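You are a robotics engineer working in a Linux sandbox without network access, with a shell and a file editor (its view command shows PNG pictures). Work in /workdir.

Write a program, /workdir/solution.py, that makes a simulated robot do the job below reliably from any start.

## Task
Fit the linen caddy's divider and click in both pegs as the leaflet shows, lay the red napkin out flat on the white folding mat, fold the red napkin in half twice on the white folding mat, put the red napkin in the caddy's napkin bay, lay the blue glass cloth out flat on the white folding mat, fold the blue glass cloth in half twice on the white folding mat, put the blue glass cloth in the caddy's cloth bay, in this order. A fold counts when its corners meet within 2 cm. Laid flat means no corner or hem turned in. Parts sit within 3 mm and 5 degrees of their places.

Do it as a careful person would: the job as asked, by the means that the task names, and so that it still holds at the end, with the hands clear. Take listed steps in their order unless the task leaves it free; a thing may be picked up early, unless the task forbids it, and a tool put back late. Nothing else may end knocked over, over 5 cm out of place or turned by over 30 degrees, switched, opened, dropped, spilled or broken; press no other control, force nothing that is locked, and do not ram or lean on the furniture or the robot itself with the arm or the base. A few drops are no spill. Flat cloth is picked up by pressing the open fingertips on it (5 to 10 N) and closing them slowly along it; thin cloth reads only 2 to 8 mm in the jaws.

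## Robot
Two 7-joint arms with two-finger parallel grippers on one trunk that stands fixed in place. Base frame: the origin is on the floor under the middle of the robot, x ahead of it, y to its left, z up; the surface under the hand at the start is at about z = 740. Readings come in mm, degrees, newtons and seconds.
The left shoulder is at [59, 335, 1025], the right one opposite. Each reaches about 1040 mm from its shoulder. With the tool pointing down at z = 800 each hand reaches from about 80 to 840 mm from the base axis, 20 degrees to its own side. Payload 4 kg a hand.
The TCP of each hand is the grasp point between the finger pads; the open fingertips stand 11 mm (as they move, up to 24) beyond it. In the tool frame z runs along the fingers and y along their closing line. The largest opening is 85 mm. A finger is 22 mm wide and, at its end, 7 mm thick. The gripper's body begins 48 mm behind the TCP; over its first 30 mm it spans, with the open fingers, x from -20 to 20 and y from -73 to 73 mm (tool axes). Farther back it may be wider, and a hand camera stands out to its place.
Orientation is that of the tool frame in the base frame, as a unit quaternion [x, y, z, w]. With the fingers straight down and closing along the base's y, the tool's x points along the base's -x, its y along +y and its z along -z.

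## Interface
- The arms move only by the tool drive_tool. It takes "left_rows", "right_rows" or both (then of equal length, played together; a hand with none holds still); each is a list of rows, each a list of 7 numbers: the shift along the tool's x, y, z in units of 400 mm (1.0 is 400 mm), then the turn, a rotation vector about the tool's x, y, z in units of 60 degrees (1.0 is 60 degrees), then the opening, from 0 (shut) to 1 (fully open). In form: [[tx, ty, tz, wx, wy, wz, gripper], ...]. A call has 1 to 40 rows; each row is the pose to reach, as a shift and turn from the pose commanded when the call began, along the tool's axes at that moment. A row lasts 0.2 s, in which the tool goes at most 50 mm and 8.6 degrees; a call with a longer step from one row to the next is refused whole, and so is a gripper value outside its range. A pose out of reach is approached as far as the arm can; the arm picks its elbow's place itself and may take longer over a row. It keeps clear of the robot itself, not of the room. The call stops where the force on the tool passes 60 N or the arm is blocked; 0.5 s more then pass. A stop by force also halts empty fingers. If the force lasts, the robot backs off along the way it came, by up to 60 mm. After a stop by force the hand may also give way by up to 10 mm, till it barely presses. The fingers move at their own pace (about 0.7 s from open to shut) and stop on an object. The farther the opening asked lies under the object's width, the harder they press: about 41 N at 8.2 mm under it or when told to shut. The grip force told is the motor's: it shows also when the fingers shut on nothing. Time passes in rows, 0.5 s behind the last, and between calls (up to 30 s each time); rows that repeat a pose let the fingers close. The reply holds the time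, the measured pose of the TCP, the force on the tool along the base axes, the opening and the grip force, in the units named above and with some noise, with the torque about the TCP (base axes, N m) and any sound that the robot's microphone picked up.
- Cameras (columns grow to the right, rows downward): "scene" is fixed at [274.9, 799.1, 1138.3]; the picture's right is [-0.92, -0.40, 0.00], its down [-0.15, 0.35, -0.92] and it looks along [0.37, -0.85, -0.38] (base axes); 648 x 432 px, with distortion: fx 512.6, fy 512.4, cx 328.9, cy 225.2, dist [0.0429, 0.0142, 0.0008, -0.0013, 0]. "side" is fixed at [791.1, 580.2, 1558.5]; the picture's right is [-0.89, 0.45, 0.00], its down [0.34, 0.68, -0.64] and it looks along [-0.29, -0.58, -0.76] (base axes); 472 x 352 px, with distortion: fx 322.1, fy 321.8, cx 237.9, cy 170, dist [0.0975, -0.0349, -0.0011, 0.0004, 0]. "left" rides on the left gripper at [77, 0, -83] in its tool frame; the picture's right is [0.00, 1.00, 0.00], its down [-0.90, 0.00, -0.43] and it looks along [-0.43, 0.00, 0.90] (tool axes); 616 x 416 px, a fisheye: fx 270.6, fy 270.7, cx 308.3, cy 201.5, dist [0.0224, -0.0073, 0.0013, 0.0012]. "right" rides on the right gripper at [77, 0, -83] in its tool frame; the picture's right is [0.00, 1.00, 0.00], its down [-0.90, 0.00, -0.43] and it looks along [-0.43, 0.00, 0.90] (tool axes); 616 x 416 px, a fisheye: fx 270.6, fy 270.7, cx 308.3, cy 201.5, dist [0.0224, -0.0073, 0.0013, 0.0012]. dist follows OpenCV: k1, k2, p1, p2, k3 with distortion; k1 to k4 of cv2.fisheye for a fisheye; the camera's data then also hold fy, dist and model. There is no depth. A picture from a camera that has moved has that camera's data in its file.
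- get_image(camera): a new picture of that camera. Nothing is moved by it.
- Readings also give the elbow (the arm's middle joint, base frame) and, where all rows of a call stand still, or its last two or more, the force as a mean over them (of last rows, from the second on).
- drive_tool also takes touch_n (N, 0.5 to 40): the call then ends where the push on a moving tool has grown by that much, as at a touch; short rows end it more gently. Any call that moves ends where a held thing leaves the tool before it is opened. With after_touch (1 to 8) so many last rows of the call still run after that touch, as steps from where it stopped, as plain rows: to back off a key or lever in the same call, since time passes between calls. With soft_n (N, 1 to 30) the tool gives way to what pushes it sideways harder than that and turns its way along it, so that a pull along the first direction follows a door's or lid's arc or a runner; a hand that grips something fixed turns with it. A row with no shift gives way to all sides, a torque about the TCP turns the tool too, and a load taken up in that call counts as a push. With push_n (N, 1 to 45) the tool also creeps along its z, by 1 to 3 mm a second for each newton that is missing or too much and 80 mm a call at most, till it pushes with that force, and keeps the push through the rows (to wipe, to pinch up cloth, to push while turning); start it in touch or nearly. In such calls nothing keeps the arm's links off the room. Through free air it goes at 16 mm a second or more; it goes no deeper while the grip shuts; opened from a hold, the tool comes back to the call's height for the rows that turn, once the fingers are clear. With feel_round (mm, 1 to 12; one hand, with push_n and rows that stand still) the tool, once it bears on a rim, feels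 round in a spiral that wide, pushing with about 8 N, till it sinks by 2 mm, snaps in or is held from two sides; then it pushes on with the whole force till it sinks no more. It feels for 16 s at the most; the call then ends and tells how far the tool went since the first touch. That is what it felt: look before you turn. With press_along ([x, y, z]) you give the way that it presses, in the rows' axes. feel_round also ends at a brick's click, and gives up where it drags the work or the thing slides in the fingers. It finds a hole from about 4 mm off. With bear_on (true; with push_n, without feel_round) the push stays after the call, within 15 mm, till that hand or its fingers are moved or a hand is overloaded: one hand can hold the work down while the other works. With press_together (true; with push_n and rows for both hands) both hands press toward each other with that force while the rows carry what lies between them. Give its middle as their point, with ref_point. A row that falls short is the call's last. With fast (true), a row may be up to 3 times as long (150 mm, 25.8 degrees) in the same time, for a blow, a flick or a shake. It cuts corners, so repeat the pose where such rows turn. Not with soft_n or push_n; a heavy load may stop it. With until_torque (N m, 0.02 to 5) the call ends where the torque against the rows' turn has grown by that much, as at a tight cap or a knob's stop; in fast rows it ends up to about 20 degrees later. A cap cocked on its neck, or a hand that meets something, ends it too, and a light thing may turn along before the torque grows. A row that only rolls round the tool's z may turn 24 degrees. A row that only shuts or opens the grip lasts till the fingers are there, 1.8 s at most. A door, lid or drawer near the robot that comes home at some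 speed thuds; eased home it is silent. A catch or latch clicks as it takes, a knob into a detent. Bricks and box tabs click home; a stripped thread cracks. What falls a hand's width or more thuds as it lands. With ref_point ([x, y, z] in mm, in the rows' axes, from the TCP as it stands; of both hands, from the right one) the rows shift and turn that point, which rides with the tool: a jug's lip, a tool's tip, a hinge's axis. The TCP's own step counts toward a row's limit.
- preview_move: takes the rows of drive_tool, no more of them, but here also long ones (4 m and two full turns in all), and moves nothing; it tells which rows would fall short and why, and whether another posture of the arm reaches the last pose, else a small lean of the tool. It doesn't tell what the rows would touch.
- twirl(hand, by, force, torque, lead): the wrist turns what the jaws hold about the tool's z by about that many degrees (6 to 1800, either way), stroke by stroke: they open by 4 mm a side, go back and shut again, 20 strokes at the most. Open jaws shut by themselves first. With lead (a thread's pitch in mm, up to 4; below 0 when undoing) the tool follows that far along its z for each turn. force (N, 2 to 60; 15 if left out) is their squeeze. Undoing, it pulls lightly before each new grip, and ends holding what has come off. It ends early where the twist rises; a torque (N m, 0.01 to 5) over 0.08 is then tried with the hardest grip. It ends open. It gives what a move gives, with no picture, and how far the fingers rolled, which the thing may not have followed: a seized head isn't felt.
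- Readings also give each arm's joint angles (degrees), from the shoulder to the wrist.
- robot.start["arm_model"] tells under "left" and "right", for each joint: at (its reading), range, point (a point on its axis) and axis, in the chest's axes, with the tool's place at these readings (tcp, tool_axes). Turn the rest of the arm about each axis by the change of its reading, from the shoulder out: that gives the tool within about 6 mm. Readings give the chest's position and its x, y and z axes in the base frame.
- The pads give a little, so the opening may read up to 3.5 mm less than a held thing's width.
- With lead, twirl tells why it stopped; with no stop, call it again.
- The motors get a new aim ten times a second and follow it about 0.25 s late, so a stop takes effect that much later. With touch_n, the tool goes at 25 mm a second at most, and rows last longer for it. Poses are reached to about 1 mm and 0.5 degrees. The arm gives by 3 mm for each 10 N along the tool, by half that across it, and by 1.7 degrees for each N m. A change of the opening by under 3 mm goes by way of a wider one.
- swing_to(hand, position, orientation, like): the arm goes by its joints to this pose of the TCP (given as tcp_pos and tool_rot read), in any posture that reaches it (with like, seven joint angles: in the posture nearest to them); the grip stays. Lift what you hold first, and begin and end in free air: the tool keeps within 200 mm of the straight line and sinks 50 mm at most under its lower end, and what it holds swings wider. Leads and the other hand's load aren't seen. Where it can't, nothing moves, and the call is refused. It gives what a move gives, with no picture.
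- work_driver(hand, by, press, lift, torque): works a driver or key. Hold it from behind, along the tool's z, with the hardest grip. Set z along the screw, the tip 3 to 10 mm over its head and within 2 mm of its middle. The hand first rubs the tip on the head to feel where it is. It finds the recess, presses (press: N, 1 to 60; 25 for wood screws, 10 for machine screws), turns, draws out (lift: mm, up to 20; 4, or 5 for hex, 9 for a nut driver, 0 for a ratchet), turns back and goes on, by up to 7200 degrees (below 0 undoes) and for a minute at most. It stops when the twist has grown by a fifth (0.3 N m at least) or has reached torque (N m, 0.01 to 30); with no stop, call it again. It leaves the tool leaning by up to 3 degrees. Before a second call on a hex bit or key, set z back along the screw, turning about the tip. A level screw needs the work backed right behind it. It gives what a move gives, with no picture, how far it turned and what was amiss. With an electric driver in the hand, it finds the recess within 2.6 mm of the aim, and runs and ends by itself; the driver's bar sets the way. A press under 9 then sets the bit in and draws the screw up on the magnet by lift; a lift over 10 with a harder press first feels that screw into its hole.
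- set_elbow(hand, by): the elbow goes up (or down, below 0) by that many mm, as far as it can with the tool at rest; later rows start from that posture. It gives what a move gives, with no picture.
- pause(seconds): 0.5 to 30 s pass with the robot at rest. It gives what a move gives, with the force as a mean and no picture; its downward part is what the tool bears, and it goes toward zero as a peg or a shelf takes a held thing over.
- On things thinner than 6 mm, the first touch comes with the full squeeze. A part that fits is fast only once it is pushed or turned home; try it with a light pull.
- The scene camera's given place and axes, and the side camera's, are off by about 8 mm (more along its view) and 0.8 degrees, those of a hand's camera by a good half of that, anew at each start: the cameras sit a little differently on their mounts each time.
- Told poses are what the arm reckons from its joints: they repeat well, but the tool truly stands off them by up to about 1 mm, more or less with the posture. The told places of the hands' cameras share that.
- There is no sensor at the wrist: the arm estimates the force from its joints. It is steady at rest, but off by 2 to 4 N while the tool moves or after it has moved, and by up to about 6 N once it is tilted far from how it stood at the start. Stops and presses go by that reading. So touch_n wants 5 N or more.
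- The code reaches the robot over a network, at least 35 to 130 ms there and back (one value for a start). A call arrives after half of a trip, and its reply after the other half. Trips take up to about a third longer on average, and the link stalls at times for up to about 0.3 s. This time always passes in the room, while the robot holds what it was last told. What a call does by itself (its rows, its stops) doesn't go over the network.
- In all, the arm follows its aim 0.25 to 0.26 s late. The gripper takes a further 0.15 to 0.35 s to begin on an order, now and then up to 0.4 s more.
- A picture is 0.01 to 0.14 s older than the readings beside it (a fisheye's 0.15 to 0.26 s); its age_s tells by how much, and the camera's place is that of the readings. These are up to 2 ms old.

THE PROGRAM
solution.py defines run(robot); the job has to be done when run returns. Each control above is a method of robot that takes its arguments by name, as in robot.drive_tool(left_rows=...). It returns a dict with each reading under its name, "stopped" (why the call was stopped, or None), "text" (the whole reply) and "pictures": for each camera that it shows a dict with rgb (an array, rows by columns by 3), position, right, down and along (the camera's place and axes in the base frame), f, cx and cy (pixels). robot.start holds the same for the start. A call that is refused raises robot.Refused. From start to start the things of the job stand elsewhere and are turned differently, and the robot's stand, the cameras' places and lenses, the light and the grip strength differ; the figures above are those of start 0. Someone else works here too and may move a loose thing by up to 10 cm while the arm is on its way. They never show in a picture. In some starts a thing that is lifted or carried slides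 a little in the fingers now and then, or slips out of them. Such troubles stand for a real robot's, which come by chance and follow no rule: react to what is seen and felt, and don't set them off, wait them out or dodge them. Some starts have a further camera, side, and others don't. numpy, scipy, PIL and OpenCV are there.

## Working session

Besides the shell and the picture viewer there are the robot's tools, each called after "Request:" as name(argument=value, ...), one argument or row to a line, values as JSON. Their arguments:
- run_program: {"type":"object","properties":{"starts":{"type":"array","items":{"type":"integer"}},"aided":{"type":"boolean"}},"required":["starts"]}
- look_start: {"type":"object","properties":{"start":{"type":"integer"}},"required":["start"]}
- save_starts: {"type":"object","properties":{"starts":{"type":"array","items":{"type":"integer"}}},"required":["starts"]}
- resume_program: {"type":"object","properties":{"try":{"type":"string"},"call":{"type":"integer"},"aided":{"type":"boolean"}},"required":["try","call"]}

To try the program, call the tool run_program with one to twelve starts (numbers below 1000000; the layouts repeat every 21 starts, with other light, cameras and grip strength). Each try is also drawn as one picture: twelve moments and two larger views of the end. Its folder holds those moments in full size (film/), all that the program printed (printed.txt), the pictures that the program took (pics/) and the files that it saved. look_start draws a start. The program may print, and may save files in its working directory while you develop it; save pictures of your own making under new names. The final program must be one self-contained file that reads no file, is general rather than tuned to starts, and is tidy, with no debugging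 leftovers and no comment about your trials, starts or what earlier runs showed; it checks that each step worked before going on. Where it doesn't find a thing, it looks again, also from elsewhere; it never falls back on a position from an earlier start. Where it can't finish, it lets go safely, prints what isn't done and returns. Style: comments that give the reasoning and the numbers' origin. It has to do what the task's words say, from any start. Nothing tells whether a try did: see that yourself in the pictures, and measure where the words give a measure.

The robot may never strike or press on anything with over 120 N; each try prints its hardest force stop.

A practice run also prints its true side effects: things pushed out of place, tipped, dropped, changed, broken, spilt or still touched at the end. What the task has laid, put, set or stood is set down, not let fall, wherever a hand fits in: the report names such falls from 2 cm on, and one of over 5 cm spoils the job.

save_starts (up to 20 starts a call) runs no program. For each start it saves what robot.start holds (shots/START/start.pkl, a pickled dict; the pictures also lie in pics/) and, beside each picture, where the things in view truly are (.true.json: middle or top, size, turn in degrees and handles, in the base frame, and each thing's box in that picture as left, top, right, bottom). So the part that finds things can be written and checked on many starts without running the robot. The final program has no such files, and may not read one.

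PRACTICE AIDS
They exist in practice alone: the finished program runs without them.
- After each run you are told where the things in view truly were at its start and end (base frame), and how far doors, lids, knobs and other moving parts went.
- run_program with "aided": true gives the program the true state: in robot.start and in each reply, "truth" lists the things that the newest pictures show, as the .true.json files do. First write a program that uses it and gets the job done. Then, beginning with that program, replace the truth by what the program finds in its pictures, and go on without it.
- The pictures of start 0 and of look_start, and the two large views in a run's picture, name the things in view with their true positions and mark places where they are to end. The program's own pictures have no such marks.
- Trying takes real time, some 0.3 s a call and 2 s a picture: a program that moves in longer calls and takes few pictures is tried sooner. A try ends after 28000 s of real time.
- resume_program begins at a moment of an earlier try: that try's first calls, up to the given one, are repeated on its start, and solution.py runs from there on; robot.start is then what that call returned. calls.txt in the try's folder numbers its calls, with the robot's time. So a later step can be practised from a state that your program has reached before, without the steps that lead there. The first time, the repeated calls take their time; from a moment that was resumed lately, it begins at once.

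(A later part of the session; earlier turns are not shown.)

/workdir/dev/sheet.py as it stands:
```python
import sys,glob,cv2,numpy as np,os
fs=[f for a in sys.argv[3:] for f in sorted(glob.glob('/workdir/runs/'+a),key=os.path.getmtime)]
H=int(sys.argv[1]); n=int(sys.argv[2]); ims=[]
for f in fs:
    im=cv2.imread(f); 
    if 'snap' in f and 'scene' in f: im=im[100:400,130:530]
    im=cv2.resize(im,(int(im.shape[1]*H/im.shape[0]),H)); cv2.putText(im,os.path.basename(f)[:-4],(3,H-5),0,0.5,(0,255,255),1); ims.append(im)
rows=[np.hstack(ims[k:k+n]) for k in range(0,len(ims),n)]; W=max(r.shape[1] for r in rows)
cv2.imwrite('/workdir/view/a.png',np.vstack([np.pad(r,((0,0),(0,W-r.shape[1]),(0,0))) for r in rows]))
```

```bash
cd /workdir; cat src/75_hands.py src/78_touch.py
```

```text
# ---------------------------------------------------------------- handling cloth

# A point of a hand's course. `tips` are places for the fingertips' lowest point, all with the same
# tool axes. The fingers close along `way`. `pitch` puts the wrist ahead along the way and `roll` to
# the left of it; each degree that reach takes from the pitch costs `firm`.
Station = collections.namedtuple('Station', 'tips way pitch firm opening roll care', defaults=(0, 0, 0))
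# A pinch: the outer finger lands `outside` an edge and the inner one `width` mm farther `inward`.
# Of that width the outer finger covers `sweep`. It is lower by `drop`, which lets it scrape the mat.
# A leaning fingertip scrapes with one corner only, so each square degree of lean costs `care`.
Grip = collections.namedtuple('Grip', 'edge inward width outside sweep drop care')

LAYER = 1.2  # the thickness of cloth under a fingertip
WIPE = 38.0
LEANS = np.arange(-44, 45, 4.0)


def edge_grip(bench, edge, inward, width, outside=6, drop=2.2):
    """A pinch on the cloth's edge. The wider it is, the better it holds and the more it kinks the cloth.

    The inner finger holds the cloth still and the outer one sweeps, but only as far as the mat's
    edge if it lands beside the mat: it would catch on that step."""
    steps = np.arange(0, width + 1, 2.0)
    ends = edge + (steps[:, None, None] - outside) * inward + np.outer([-11, 11], np.cross(UP, inward))
    inside = (MAT_HALF - np.abs((ends - bench.mat) @ bench.mat_axes)[..., :2]).min(2).max(1)
    catches = inside[0] < 2 and inside.max() > -2
    return Grip(edge, inward, width, outside, steps[np.argmax(inside > -4)] if catches else width, drop,
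                np.interp(width, (44, 52), (0.15, 0.03)))


def anchor(grip):
    """Where the fingers meet."""
    return grip.edge + (grip.sweep - grip.outside) * grip.inward


def pinch_station(bench, grip):
    outer, inner = (grip.edge + (along - grip.outside) * grip.inward for along in (0, grip.width))
    drop = grip.drop + bench.floor(inner) - bench.floor(outer)
    return Station([at((outer + inner) / 2, bench.floor(outer))], grip.inward, -np.degrees(drop / grip.width), 4, grip.width, 0, grip.care)


def release_station(tips, way, pitch=15, wipe=WIPE):
    """Pinched cloth stands upright in the jaws; pitched ahead, it falls forward when they open."""
    return Station([tips, tips + wipe * way], way, pitch, 0.6, 16)


def hand_options(bench, hand, course, facing, liked):
    """For each lean about the closing line that the hand may grip with: its cost and the poses along a course.

    `liked` is the lean of a grip that is already made."""
    arm, every = bench.bot.arm[hand], np.arange(len(LEANS))
    gripping = LEANS if liked is None else np.full(len(LEANS), liked)
    total, chosen, wound = (0.4 * np.abs(gripping) + course[0].care * gripping ** 2) * (liked is None), [], None
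    for tips, way, pitch, firm, opening, roll, _ in course:
        # Only in free air may the hand roll otherwise than wished.
        changes, rolls = grid(np.arange(-60, 61, 5) if firm < 1 else [0],
                              roll + np.arange(-45, 46, 15) if firm < 0.3 else [roll]).T
        axes = turn(np.cross(UP, way), pitch + changes) @ tool(bearing(way) + 90 * facing, LEANS[:, None] - facing * rolls)
        offsets = -TIP * axes[..., 2] + (np.abs(axes[..., 2, :2]) @ [11, opening / 2 + 4])[..., None] * UP
        cost = firm * np.abs(changes) + 0.12 * np.abs(rolls - roll)
        for point in tips:
            cost = cost + np.interp(arm.slack(point + offsets, axes), (-300, 6, 60), (900, 1, 0))
            if point[2] < CADDY_FLOOR + 70:
                cost = cost + np.interp(clearance(point + offsets, axes, opening, bench.obstacles()), (-40, 3, 8), (1500, 40, 0))
        # A change of lean twists the cloth in the jaws, and the last joint can't pass from one of its ends to the other.
        twist = np.abs(LEANS - gripping[:, None])[..., None]
        cost = cost + (1e3 * twist if firm >= 1 else firm * (0.2 * twist + 0.012 * twist ** 2))
        last_joint = arm.wrist(tips[0] + offsets, axes)[3]
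        cost = cost + np.interp(np.abs(last_joint), (110, 135, 160), (0, 2, 15))
        if wound is not None:
            cost = cost + np.maximum(np.abs(last_joint - wound[:, None, None]) - 100, 0)
        if not chosen and liked is not None:
            cost = cost + 1e3 * (every[:, None] != every)[..., None]
        best = np.unravel_index(cost.reshape(len(LEANS), -1).argmin(1), last_joint.shape)
        total, wound = total + cost[(every, *best)], last_joint[best]
        chosen.append([(tips[0] + offset, rot, None) for offset, rot in zip(offsets[best], axes[best])])
    return list(zip(total, zip(*chosen)))


def plan(bench, courses, facings=None, leans=None, room=28):
    """The cheapest poses along one or two hands' courses that keep the arms apart, and their cost.

    Two courses end together. A facing is 1 for the camera left of the way and -1 for right."""
    options = [sorted((option for facing in ((1, -1) if facings is None else facings[hand])
                       for option in hand_options(bench, hand, course, facing, leans[hand] if leans else None)),
                      key=lambda option: option[0])[:20] for hand, course in courses.items()]
    for choice in sorted(itertools.product(*options), key=lambda choice: sum(cost for cost, _ in choice)):
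        poses = {hand: list(option[1]) for hand, option in zip(courses, choice)}
        if len(poses) == 1 or all(bench.bot.gap(*pair) > room for pair in zip(poses['left'][::-1], poses['right'][::-1])):
            return sum(cost for cost, _ in choice), poses
    return np.inf, None


def lean_of(axes):
    return np.degrees(np.arcsin(axes[2, 0]))


def facing_of(axes, way):
    return 1 if np.cross(way, axes[:, 0])[2] > 0 else -1


def facing_away(grips):
    """Facings that keep two hands' cameras on their outer sides."""
    middle = np.mean([anchor(grip) for grip in grips.values()], 0)
    return {h: (1 if np.cross(grip.inward, anchor(grip) - middle)[2] > 0 else -1,) for h, grip in grips.items()}


def hover(bench, grips, poses):
    """Go above the first poses of the courses, and tell whether the robot finds all of them in reach."""
    bot = bench.bot
    for hand in set(HANDS) - set(grips):
        bench.alone(HANDS[hand == 'left'])
    # Hands that work side by side turn into their poses farther apart.
    middle = np.mean([poses[h][0][0] for h in grips], 0)
    aside = {h: unit(poses[h][0][0] - middle) * max(110 - length(poses[h][0][0] - middle), 0) for h in grips}
    bot.travel({h: (poses[h][0][0] + aside[h] + 70 * UP, poses[h][0][1], grip.width) for h, grip in grips.items()})
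    bot.go({h: [(poses[h][0][0] + 48 * UP, None, None)] for h in grips}, step=30, rest=1)
    bot.raise_elbows(grips)
    joints(bench, 'hover')  #DEV
    return bot.reaches(poses)


def first_in_reach(bench, options, dearest=150):
    """Hover for the cheapest of (cost, grips, poses, ...) that the robot can carry out, and return it."""
    for option in sorted(options, key=lambda option: option[0])[:4]:
        if option[0] < dearest and hover(bench, *option[1:3]):
            return option
    raise Setback('the arms would not reach')


def pinch(bench, grips, poses, press=12):
    """Press the open fingertips down and close them slowly, then lift a little to see that they hold.

    Returns by how much each hand's grip lies farther from the edge than was planned."""
    bot, deeper = bench.bot, {}
    for attempt in range(3):
        # A miss has pushed the edge in, so the next try is wider on that side.
        widths = {h: grip.width + 9 * attempt for h, grip in grips.items()}
        sweeps = {h: (2 * grip.sweep / grip.width - 1) * grip.inward for h, grip in grips.items()}
        starts = {h: (poses[h][0][0] + 3.6 * attempt * sweeps[h], poses[h][0][1], widths[h]) for h in grips}
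        room = min(clearance(*start, bench.obstacles()) for start in starts.values())
        if attempt and room < 2:
            break
        deeper.update({h: 8 * attempt * grip.sweep / grip.width for h, grip in grips.items()})
        if bot.go({h: [(place + rise * UP, axes, width) for rise in (22, 22, 22, 4)[0 if attempt else 2:]]
                   for h, (place, axes, width) in starts.items()}, step=30, rest=1, **{'touch_n': 12} if room < 12 else {})['stopped']:
            if any(bot.place(h)[2] > starts[h][0][2] + 12 for h in grips):
                raise Setback('a hand has met something on its way down')
        first = dict(widths)  #DEV
        for _ in range(3):
            # A row that only shuts would last till the fingers are there, hence the 0.3 mm to and fro.
            widths = {h: bot.opening(h) for h in grips}
            shares = np.r_[0, 0, np.linspace(0, 1, 3 + int(max(widths.values()) / 5)), 1]
            if not bot.drive({h: [(bot.place(h) + 0.42 * widths[h] * share * sweeps[h] + 0.3 * (k % 2) * grip.inward,
                                   bot.axes(h), widths[h] * (1 - share)) for k, share in enumerate(shares)]
                              for h, grip in grips.items()}, push_n=press)['stopped']:
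                break
        # The first 4 mm only take the push off, which lets the jaws finish closing.
        bot.drive({h: [(bot.place(h) + rise * UP, bot.axes(h), 0) for rise in (4, 4.3, 4)] for h in grips})
        if any(bot.opening(h) > 20 for h in grips):
            bot.go({h: [(None, None, widths[h]), (bot.place(h) + 60 * UP, None, None)] for h in grips})
            raise Setback('the fingers caught on something hard')
        bot.drive({h: [(bot.place(h) + rise * UP + rise / 2 * sweeps[h], bot.axes(h), 0) for rise in (8, 15, 15)] for h in grips})
        print('  pinched', [(h[0], 'W%d' % first[h], 'lean%d' % lean_of(bot.axes(h)), bot.opening(h)) for h in grips], in_jaws(bench, grips))  #DEV
        grips = {h: grip for h, grip in grips.items() if not bot.holding(h, 1.15)}
        if not grips:
            return deeper
    raise Setback('the fingers missed the cloth')


def room_ahead(bench, place, axes, opening, way, wanted):
    """How much of a wanted way a hand can go before it comes within 3 mm of the caddy or the holder."""
    steps = np.arange(0, wanted + 1, 2.0)
    blocked = clearance(place + steps[:, None] * way, axes, opening, bench.obstacles()) < 3
    return steps[max(blocked.argmax() - 1, 0)] if blocked.any() else wanted


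def release(bench, ways, wipe=WIPE):
    """Open while moving on, so that the rear finger stays behind the cloth and then strokes it down."""
    bot = bench.bot
    starts = {h: bot.place(h) for h in ways}
    room = {h: room_ahead(bench, starts[h], bot.axes(h), 16, way, wipe) for h, way in ways.items()}
    bot.drive({h: [(starts[h] + min(ahead, room[h]) * way, bot.axes(h), 16) for ahead in (0, 1, 3, 5, 6, 6)] for h, way in ways.items()})
    bot.go({h: [(starts[h] + room[h] * way + rise * UP, None, None) for rise in (0, 30)] for h, way in ways.items()}, step=12)


def smoothing_station(bench, pin, outward, layers):
    """The sweeping finger is pitched up enough to pass over the layers without dragging them."""
    return Station([at(pin + along * outward, bench.floor(pin) + 0.3 + LAYER * layers) for along in (4, 35)],
                   outward, -0.8 - 0.4 * layers, 4, 70, 0, 0.03)


def smooth(bench, pins, layers=1):
    """Hold the cloth down with one finger and sweep the other one outward over it, by opening the jaws.

    That turns down what stands up, opens what is turned in on top and draws out ridges, all without
    shifting the cloth. `pins` lists (where the holding finger goes, the way outward); two hands
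    work at a time where they can."""
    bot, pins = bench.bot, list(pins)

    def pose(hand, opening, rise):
        station, axes = stations[hand], poses[hand][0][1]
        across = axes[:, 1] * np.sign(axes[:, 1] @ station.way)
        return (station.tips[0] + (opening / 2 - 4) * across - finger_reach(opening) * axes[:, 2]
                + (11 * abs(axes[2, 0]) + rise) * UP, axes)

    while pins:
        options = []
        for shares in [{h: 0} for h in HANDS] + [dict(zip(HANDS, pair)) for k in range(1, len(pins)) for pair in ((0, k), (k, 0))]:
            if len(shares) == 1 or (pins[shares['left']][0] - pins[shares['right']][0])[1] > 120:
                stations = {h: smoothing_station(bench, *pins[k], layers) for h, k in shares.items()}
                cost, poses = plan(bench, {h: [station] for h, station in stations.items()})
                options.append((cost - 12 * len(shares), shares, stations, poses))
        cost, shares, stations, poses = min(options, key=lambda option: option[0])
        pins = [pin for k, pin in enumerate(pins) if k not in shares.values()]
        if cost > 60:
            print('  smooth skipped', round(cost))  #DEV
            continue
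        bot.travel({h: (*pose(h, 8, 30), 8) if h in shares else bot.parked(h) for h in HANDS}, level=830)
        bot.go({h: [(*pose(h, 8, 4), 8)] for h in shares}, step=25, rest=1)
        # The fingers begin a row later than the arm, so they are told a row earlier.
        openings = np.r_[8, 8, 8, np.linspace(8, 70, 13), 70, 70]
        bot.drive({h: [(*pose(h, before, 4 - 0.3 * (k % 2)), opening) for k, (before, opening) in enumerate(zip(openings, openings[1:]))]
                   for h in shares}, push_n=P['ironF'])
        print('  smoothed', round(cost), [(h[0], 'lean%d' % lean_of(bot.axes(h)), 'z%.1f' % (bot.place(h) - pose(h, 70, 0)[0])[2], bot.opening(h), bot.force(h).round().tolist()) for h in shares], bot.state['stopped'] or '')  #DEV
        bot.go({h: [(bot.place(h) + 30 * UP, None, None)] for h in shares}, step=25)


def drag(bench, hand):
    """Let the cloth hang from one hand and lay it out toward the right, so that a corner trails on the mat."""
    bot = bench.bot
    start, end = bench.on_mat(10, 135), bench.on_mat(P['drag_x'], -215)
    way = unit(end - start)
    # The longest hang is the diagonal, 420 mm.
    course = [Station([start + (end - start) * share + rise * UP], way, 10, 0.1)
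              for share, rise in ((0, 420), (0.05, 330), (0.45, 150), (0.86, 45))]
    poses = plan(bench, {hand: course + [release_station(end + 6 * UP, way, 25)]}, leans={hand: 0})[1][hand]
    bot.travel({hand: poses[0]}, rest=2, level=1020)
    bot.raise_elbows([hand])
    bot.go({hand: poses[1:]}, step=35)
    head = bot.tips(hand)
    release(bench, {hand: way})
    return head, way


def put_down(bench):
    """After a setback: lay down whatever cloth is still held, and lift the hands clear."""
    bot = bench.bot
    high = [h for h in HANDS if bot.holding(h) and bot.tips(h)[2] > CADDY_RIM + 30]
    try:
        if len(high) == 2:
            # The plain way for two hands: ahead and down as far as they get, without turning.
            shift = bench.on_mat(110, -20, MAT_TOP + 25) - (bot.tips('left') + bot.tips('right')) / 2
            bot.drive({h: bot.between(bot.pose(h), (bot.place(h) + shift, bot.axes(h), 0), 16) for h in HANDS})
            high = [h for h in HANDS if bot.tips(h)[2] > CADDY_RIM + 30][-1:]
        free = [h for h in HANDS if h not in high]
        bot.go({h: [(None, None, max(bot.asked[h], 25))] for h in free}, rest=3)
        bot.travel({h: bot.parked(h) for h in free})
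        for hand in high:
            drag(bench, hand)
    except Setback as trouble:
        print('  put_down:', trouble)  #DEV
        for hand in HANDS:
            if bot.holding(hand):
                place, axes, _ = bot.pose(hand)
                level = CADDY_RIM + 60 if clearance(at(place, MAT_TOP + 45), axes, 30, bench.obstacles()) < 5 else MAT_TOP + 45
                bot.drive({hand: bot.between(bot.pose(hand), (at(place, level), axes, 0), 14)})
            bot.drive({hand: [(bot.place(hand) + rise * UP, bot.axes(hand), 40) for rise in (0, 0, 0, 30, 60)]})


# ---------------------------------------------------------------- fingertip work

FACE = grid(np.arange(-11, 12, 2), np.arange(-7, 8, 2), TIP)  # the end of the shut fingers, in the tool frame


def share_out(bench, regions, way):
    """Who works on each region (a list of points) with shut fingertips, and with which tool axes.

    Returns turns, each {hand: (index of the region, axes)}. Two hands work at once where they can."""
    def best(shares):
        cost, poses = min((plan(bench, {h: [Station(regions[k], closing, 0, 0.6, 2, 0, 0.02)] for h, k in shares.items()}, room=50)
                           for closing in (way, np.cross(UP, way))), key=lambda option: option[0])
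        return cost, poses and {h: (k, poses[h][0][1]) for h, k in shares.items()}

    singles = [min((best({h: k}) for h in HANDS), key=lambda option: option[0]) for k in range(len(regions))]
    print('   share', [round(c) for c, _ in singles])  #DEV
    if max(cost for cost, _ in singles) > 150:
        raise Unreached('no fingertip gets there')
    options = [(sum(cost for cost, _ in singles) + 25, [turn for _, turn in singles])]
    if len(regions) == 2 and length(np.array(regions[0])[:, None] - regions[1]).min() > 170:
        for order in itertools.permutations(range(2)):
            if (regions[order[0]][0] - regions[order[1]][0])[1] > -60:
                cost, together = best(dict(zip(HANDS, order)))
                options.append((cost, [together]))
    return min(options, key=lambda option: option[0])[1]


def touching(point, axes):
    """The TCP's place at which the shut fingertips stand on a point. Leaning, they touch with one edge."""
    face = FACE @ axes.T
    return point - at(face[face[:, 2] < face[:, 2].min() + LAYER / 2].mean(0), face[:, 2].min())


def approach(bench, poses):
    """Bring shut fingertips 28 mm over where they will touch, above any standing tip. A hand without work is parked."""
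    bot = bench.bot
    above = {h: (place + 28 * UP, axes, 0) for h, (place, axes) in poses.items()}
    if all(length(bot.place(h) - above[h][0]) < 110 and np.abs(bot.axes(h) - above[h][1]).max() < 0.1 for h in above):
        bot.go({h: [(at(bot.place(h), above[h][0][2]), None, 0), above[h]] for h in above}, step=32)
    else:
        bot.travel({h: above.get(h) or bot.parked(h) for h in HANDS}, level=860, rest=1)


def lift_off(bench, hands):
    """The first millimetres go slowly: they take off the push, and with it the arm's sideways strain."""
    bot = bench.bot
    bot.drive({h: [(bot.place(h) + rise * UP, bot.axes(h), 0) for rise in (2, 4, 12, 28)] for h in hands})


def nudge(bench, shifts, way, force):
    """Press a fingertip on the cloth at each point and slide it by its shift.

    The pads grip cloth better than the mat does, and the mat better than cloth, so only the top layer follows."""
    bot = bench.bot
    for turn in share_out(bench, [[point, point + shift] for point, shift in shifts], way):
        poses = {h: (touching(shifts[k][0], axes), axes) for h, (k, axes) in turn.items()}
        approach(bench, poses)
        count = min(2 + int(max(length(shifts[k][1]) for k, _ in turn.values()) / 4), 30)
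        before = own_or_none(bench)  #DEV
        bot.drive({h: [(poses[h][0] + rise * UP + share * shifts[k][1], axes, 0)
                       for rise, share in [(16, 0)] + [(7, share) for share in np.r_[[0] * 4, np.linspace(0, 1, count), 1]]]
                   for h, (k, axes) in turn.items()}, push_n=force)
        print('   nudge end', [(h[0], 'z%.1f' % (bot.place(h) - poses[h][0])[2], bot.force(h).round().tolist()) for h in turn])  #DEV
        lift_off(bench, turn)
        moved(bench, before, [shifts[k][1] for k, _ in turn.values()])  #DEV
```

```bash
cd /workdir; ls runs/074*2906 | head -50; ls runs/074*2906/film; python3 dev/sheet.py 300 5 '074*2906/look*.jpg'
```

```text
calls.txt
film
film.png
log.txt
look01.jpg
look01.pkl
look02.jpg
look02.pkl
look03.jpg
look03.pkl
look04.jpg
look04.pkl
look05.jpg
look05.pkl
look06.jpg
look06.pkl
look07.jpg
look07.pkl
look08.jpg
look08.pkl
look09.jpg
look09.pkl
look10.jpg
look10.pkl
look11.jpg
look11.pkl
pics
printed.txt
solution.py
00_0s.png
01_22s.png
02_52s.png
03_71s.png
04_95s.png
05_115s.png
06_148s.png
07_180s.png
08_229s.png
09_269s.png
10_337s.png
11_391s.png
```

View /workdir/view/a.png

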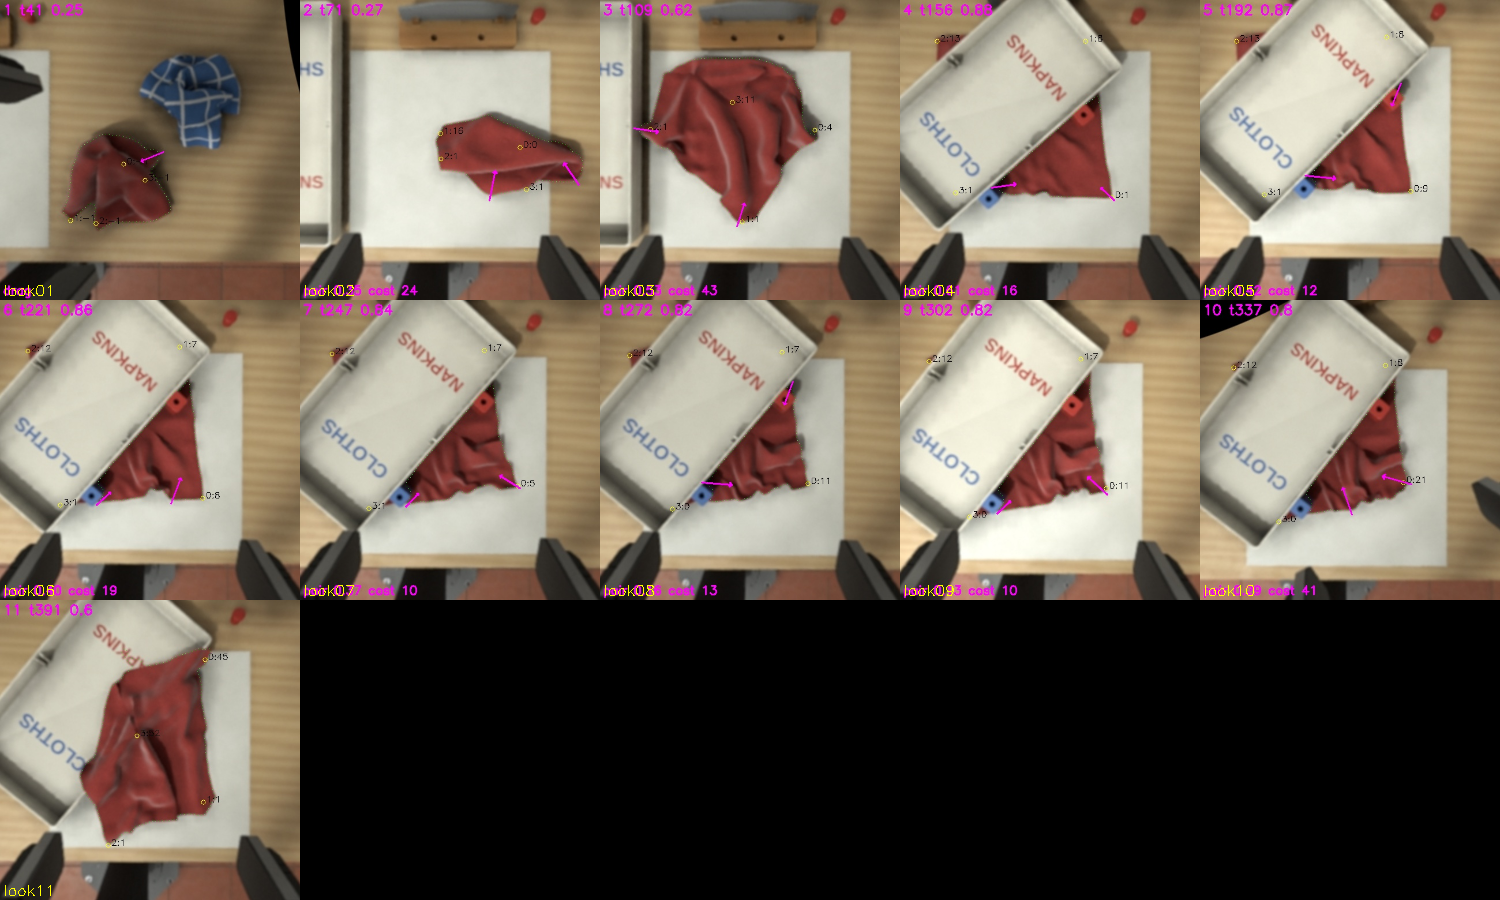

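View /workdir/runs/074_start2906/film.png

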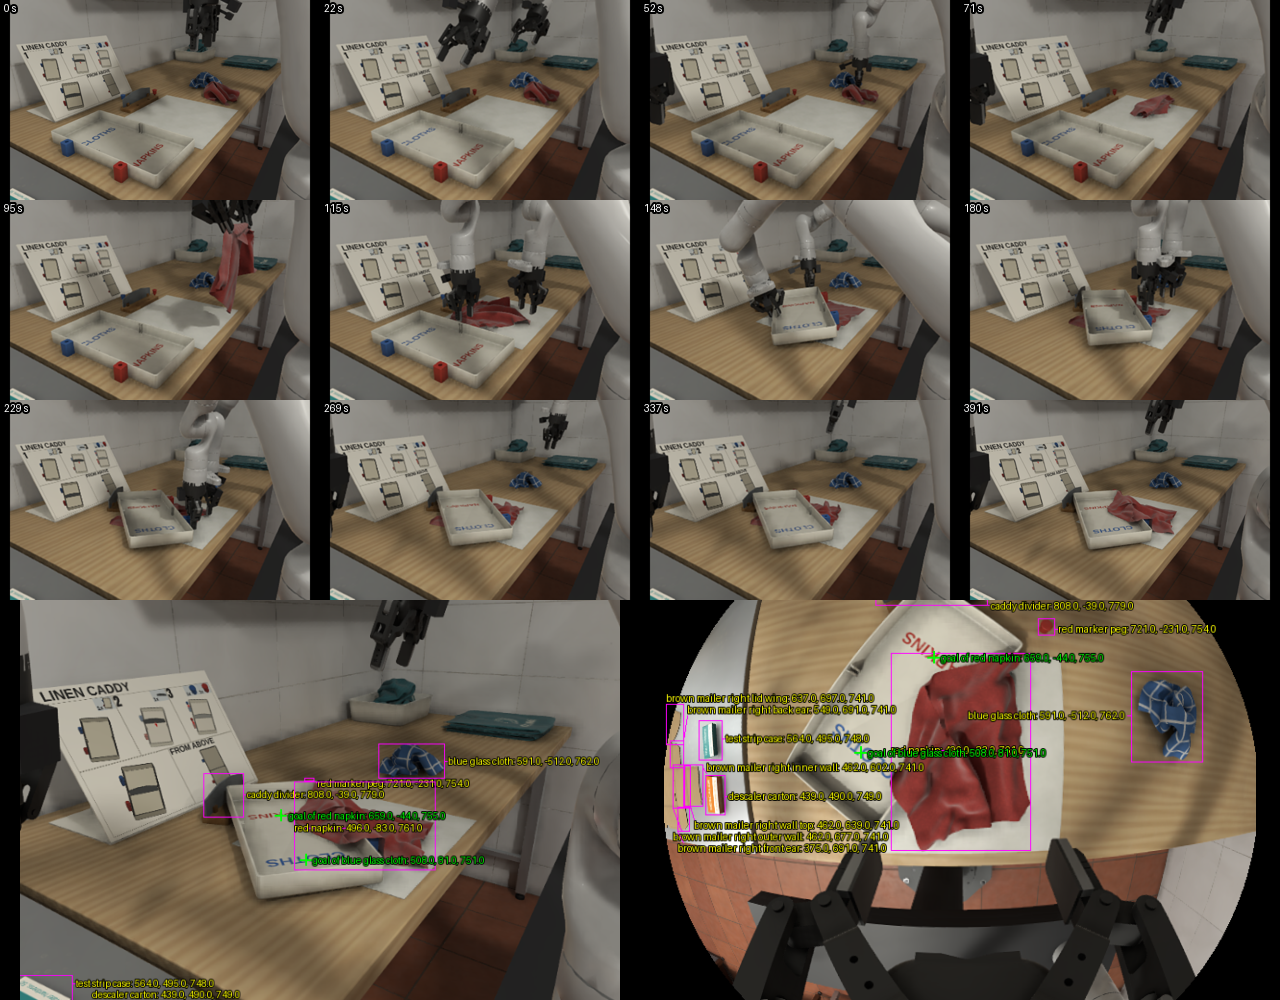

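```bash
cd /workdir; sed -n 1,400p runs/074*2906/calls.txt | awk '$0 ~ /1[0-3][0-9]\.[0-9] s|^4[0-9]|^5[0-9]/' | head -40 | cut -c1-220; head -5 runs/074*2906/calls.txt; grep -n "^   q \|LOOK" runs/074*2906/log.txt | head; sed -n 1,140p src/20_motion.py
```

```text
40 92.2 s drive_tool
41 92.5 s preview_move
42 94.9 s drive_tool
43 99.5 s drive_tool
44 101.7 s drive_tool
45 103.0 s drive_tool
46 108.7 s drive_tool
47 108.8 s get_image
48 113.6 s drive_tool
49 114.5 s drive_tool
50 116.1 s set_elbow
51 116.2 s preview_move
52 118.7 s drive_tool
53 122.1 s drive_tool
54 123.3 s drive_tool
55 124.4 s drive_tool
56 129.3 s drive_tool
57 130.0 s drive_tool
58 130.8 s drive_tool
59 131.6 s drive_tool
60 132.3 s drive_tool
61 133.1 s drive_tool
62 133.9 s drive_tool
63 134.7 s drive_tool
64 135.4 s drive_tool
65 136.0 s preview_move
66 138.8 s drive_tool
1 8.4 s swing_to
2 16.0 s swing_to
3 18.4 s drive_tool
4 21.7 s drive_tool
5 21.7 s get_image
7:LOOK 1 red area 0.25 box [161.5 184.7] whole True
9:   q hover {'l': [-14, 18, 16, 102, -8, 50, 14], 'r': [-22, 36, -8, 104, 3, 42, 36]}
12:LOOK 2 red area 0.27 box [254.1 128.9] whole True
15:   q hover {'l': [60, 50, 17, 74, -18, 53, -119], 'r': [-12, 33, -18, 114, 9, 34, -66]}
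20:LOOK 3 red area 0.64 box [283.8 252.2] whole True
24:   q hover {'l': [24, 43, -4, 88, 3, 49, -20], 'r': [30, 33, -15, 112, 20, 35, 13]}
29:LOOK 4 red area 0.23 box [177.7 196.6] whole True
33:   q hover {'l': [31, 41, -14, 95, 11, 43, 122], 'r': [2, 32, -21, 116, 11, 33, 108]}
35:LOOK 5 red area 0.21 box [183.2 171.8] whole True
38:   q hover {'l': [52, 43, 17, 90, -19, 48, -21], 'r': [26, 48, 18, 79, -18, 58, -115]}

# ---------------------------------------------------------------- arms

TIP = 23.5  # the fingertips' distance beyond the TCP at openings up to 40 mm
CAMERA = np.array([77.0, 0.0, -83.0])  # a hand camera's place in its tool frame


def finger_reach(opening):
    """The same at any opening: each finger swings on a 57 mm link, which leaves 11 mm when wide open."""
    return TIP - 56.7 + np.sqrt(57 ** 2 - (opening / 2 - 6) ** 2)


class Setback(Exception):
    """A step went wrong; the hands let go, and it is tried again from a new look."""


class Unreached(Setback):
    """An arm can't go the way that was asked."""


def clearance(place, axes, opening, obstacles):
    """The least distance from the hand to obstacles, given as (one end, other end, radius, top)."""
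    gap = opening / 2
    sections = [(11, gap, TIP), (11, gap + 7, TIP), (11, gap + 8, 10), (12, gap + 9, 2), (12, gap + 10, -5), (16, gap + 18, -12),
                (18, gap + 22, -20), (19, gap + 27, -33), (20, gap + 32, -48), (20, 0, -48), (38, 45, -78), (38, 0, -78)]
    points = np.array([(a * x, b * y, z) for x, y, z in sections for a in (-1, 1) for b in (-1, 1)]
                      + [CAMERA + (x, y, z) for x in (-14, 14) for y in (-20, 20) for z in (-14, 14)])
    points = points @ np.swapaxes(axes, -1, -2) + place[..., None, :]
    least = np.full(place.shape[:-1], np.inf)
    for one, other, radius, top in obstacles:
        line, offsets = (other - one)[:2], (points - one)[..., :2]
        share = np.clip(offsets @ line / (line @ line + 1e-9), 0, 1)
        beside = length(offsets - share[..., None] * line) - radius
        least = np.minimum(least, np.maximum(beside, points[..., 2] - top).min(-1))
    return least


class ArmModel:
    """The joint chain of robot.start['arm_model'], used to judge reach and to name postures."""

    def __init__(self, model, chest, chest_axes):
        axes = np.array(chest_axes, float).T
        self.points = np.array(model['point']) @ axes.T + chest
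        self.axes = unit(np.array(model['axis']) @ axes.T)
        self.rest = np.array(model['at'], float)
        self.limits = np.array(model['range'], float)
        self.tcp = axes @ model['tcp'] + chest
        self.tool = axes @ np.array(model['tool_axes']).T
        self.shoulder = at(self.points[0], self.points[1][2])
        self.upper = np.linalg.norm(self.points[3] - self.points[1])
        self.fore = np.linalg.norm(self.points[5] - self.points[3])
        self.hand = np.linalg.norm(self.tcp - self.points[5])

    def forward(self, angles):
        """Tool place, tool axes and Jacobian (mm and radians) at these joint angles."""
        rot, shift, points, axes = np.eye(3), np.zeros(3), [], []
        steps = Rotation.from_rotvec(self.axes * np.radians(angles - self.rest)[:, None]).as_matrix()
        for point, axis, step in zip(self.points, self.axes, steps):
            points.append(rot @ point + shift)
            axes.append(rot @ axis)
            shift = shift + rot @ (point - step @ point)
            rot = rot @ step
        tcp = rot @ self.tcp + shift
        return tcp, rot @ self.tool, np.r_[np.cross(axes, tcp - np.array(points)).T, np.array(axes).T]

    def posture(self, place, axes):
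        """Elbow-up joint angles for a pose: the posture with the most room to every joint limit."""
        way = bearing(place - self.hand * axes[:, 2] - self.shoulder)
        angles = np.array([way * self.axes[0][2], 40.0, 0.0, 80.0, 0.0, 50.0, 0.0])
        weight = np.array([1, 1, 1, 300, 300, 300.0])
        for _ in range(60):
            tcp, rot, jacobian = self.forward(angles)
            miss = np.r_[place - tcp, Rotation.from_matrix(axes @ rot.T).as_rotvec()] * weight
            if np.linalg.norm(miss) < 0.5:
                break
            jacobian = jacobian * weight[:, None]
            jacobian[:, 2] = 0  # the upper arm doesn't roll, which keeps the elbow on top
            step = np.degrees(jacobian.T @ np.linalg.solve(jacobian @ jacobian.T + 400 * np.eye(6), miss))
            angles = np.clip(angles + step * min(1, 25 / np.abs(step).max()), *self.limits.T)
        return angles

    def elbow(self, wrist):
        """Where the elbow is when it stays on top."""
        span, line = length(wrist - self.shoulder)[..., None], unit(wrist - self.shoulder)
        along = np.clip((self.upper ** 2 - self.fore ** 2 + span ** 2) / (2 * span), -self.upper, self.upper)
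        return self.shoulder + along * line + np.sqrt(self.upper ** 2 - along ** 2) * unit(UP - line[..., 2:] * line)

    def wrist(self, place, axes):
        """The wrist's place and the angles of its three joints, the first of them without its sign."""
        wrist = place - self.hand * axes[..., 2]
        forearm = wrist - self.elbow(wrist)
        hinge = np.cross(axes[..., 2], forearm)
        return (wrist, angle(hinge, np.cross(wrist - self.shoulder, UP)), angle(forearm, axes[..., 2]),
                np.degrees(np.arctan2((hinge * axes[..., 0]).sum(-1), (hinge * axes[..., 1]).sum(-1))))

    def slack(self, place, axes):
        """How comfortably poses are reached, in mm (a degree counts as 3 mm); below 0 they aren't."""
        wrist, twist, bend, roll = self.wrist(place, axes)
        span, trunk = length(wrist - self.shoulder), np.hypot(wrist[..., 0], np.maximum(wrist[..., 2] - self.shoulder[2], 0))
        ahead = ((self.elbow(wrist) - self.shoulder) * unit((wrist - self.shoulder) * [1, 1, 0])).sum(-1)
        # The elbow's limit of 145 degrees leaves a span of 245 mm, an upright upper arm and a straight
        # wrist are singular, and the two roll joints end at 175 degrees.
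        return np.minimum.reduce([self.upper + self.fore - 10 - span, span - 265, trunk - 200, ahead - 50, 3 * (112 - bend),
                                  3 * (bend - 20), 3 * (160 - np.abs(roll)), 3 * (120 - twist)])

    def balls(self, place, axes):
        """The arm at a pose as balls (x, y, z, radius): fingers, knuckles, camera, hand and links."""
        hand = np.array([(0, 20, 10, 14), (0, -20, 10, 14), (0, 32, -35, 22), (0, -32, -35, 22), (*CAMERA, 25)]
                        + [(0, 0, -z, 45) for z in range(100, 311, 70)], float)
        hand[:, :3] = hand[:, :3] @ axes.T + place
        elbow = self.elbow(hand[-1, :3])
        links = np.r_[np.linspace(hand[-1, :3], elbow, 6), np.linspace(elbow, self.shoulder, 7)]
        return np.r_[hand, np.insert(links, 3, 48, axis=1)]

    def outward(self, place):
        return unit(at(np.asarray(place) - self.shoulder, 0))

    def unwound(self, yaw, place):
        """A yaw as the last joint has to reach it: its dead zone is with the camera toward the shoulder."""
        way = bearing(self.outward(place))
        return way + wrap(yaw - way)

    def eased(self, points, axes, ahead=0.0):
        """These axes, leaned as little as it takes to bring the spot `ahead` of the TCP to all of the points."""
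        leans = np.arange(-48, 49, 4.0)
        turned = turn(np.cross(self.outward(points[-1]), UP), leans) @ axes
        slack = np.min([self.slack(point - ahead * turned[..., 2], turned) for point in points], 0)
        return turned[np.argmax(np.minimum(slack, 5) - 0.2 * np.abs(leans))]

    def easy(self, point, yaw, ahead=0.0, liked=0.0):
        """The pose nearest to upright that brings the spot `ahead` of the TCP to a point with room to spare."""
        def pose(lean):
            axes = leaning(yaw, lean * self.outward(point))
            return point - ahead * axes[:, 2], axes
        return pose(max(np.arange(-45, 66, 3.0), key=lambda a: min(self.slack(*pose(a)), 25) - 0.1 * abs(a - liked)))


class Robot:
    """The robot's controls in terms of poses in the base frame; openings are in mm."""
```

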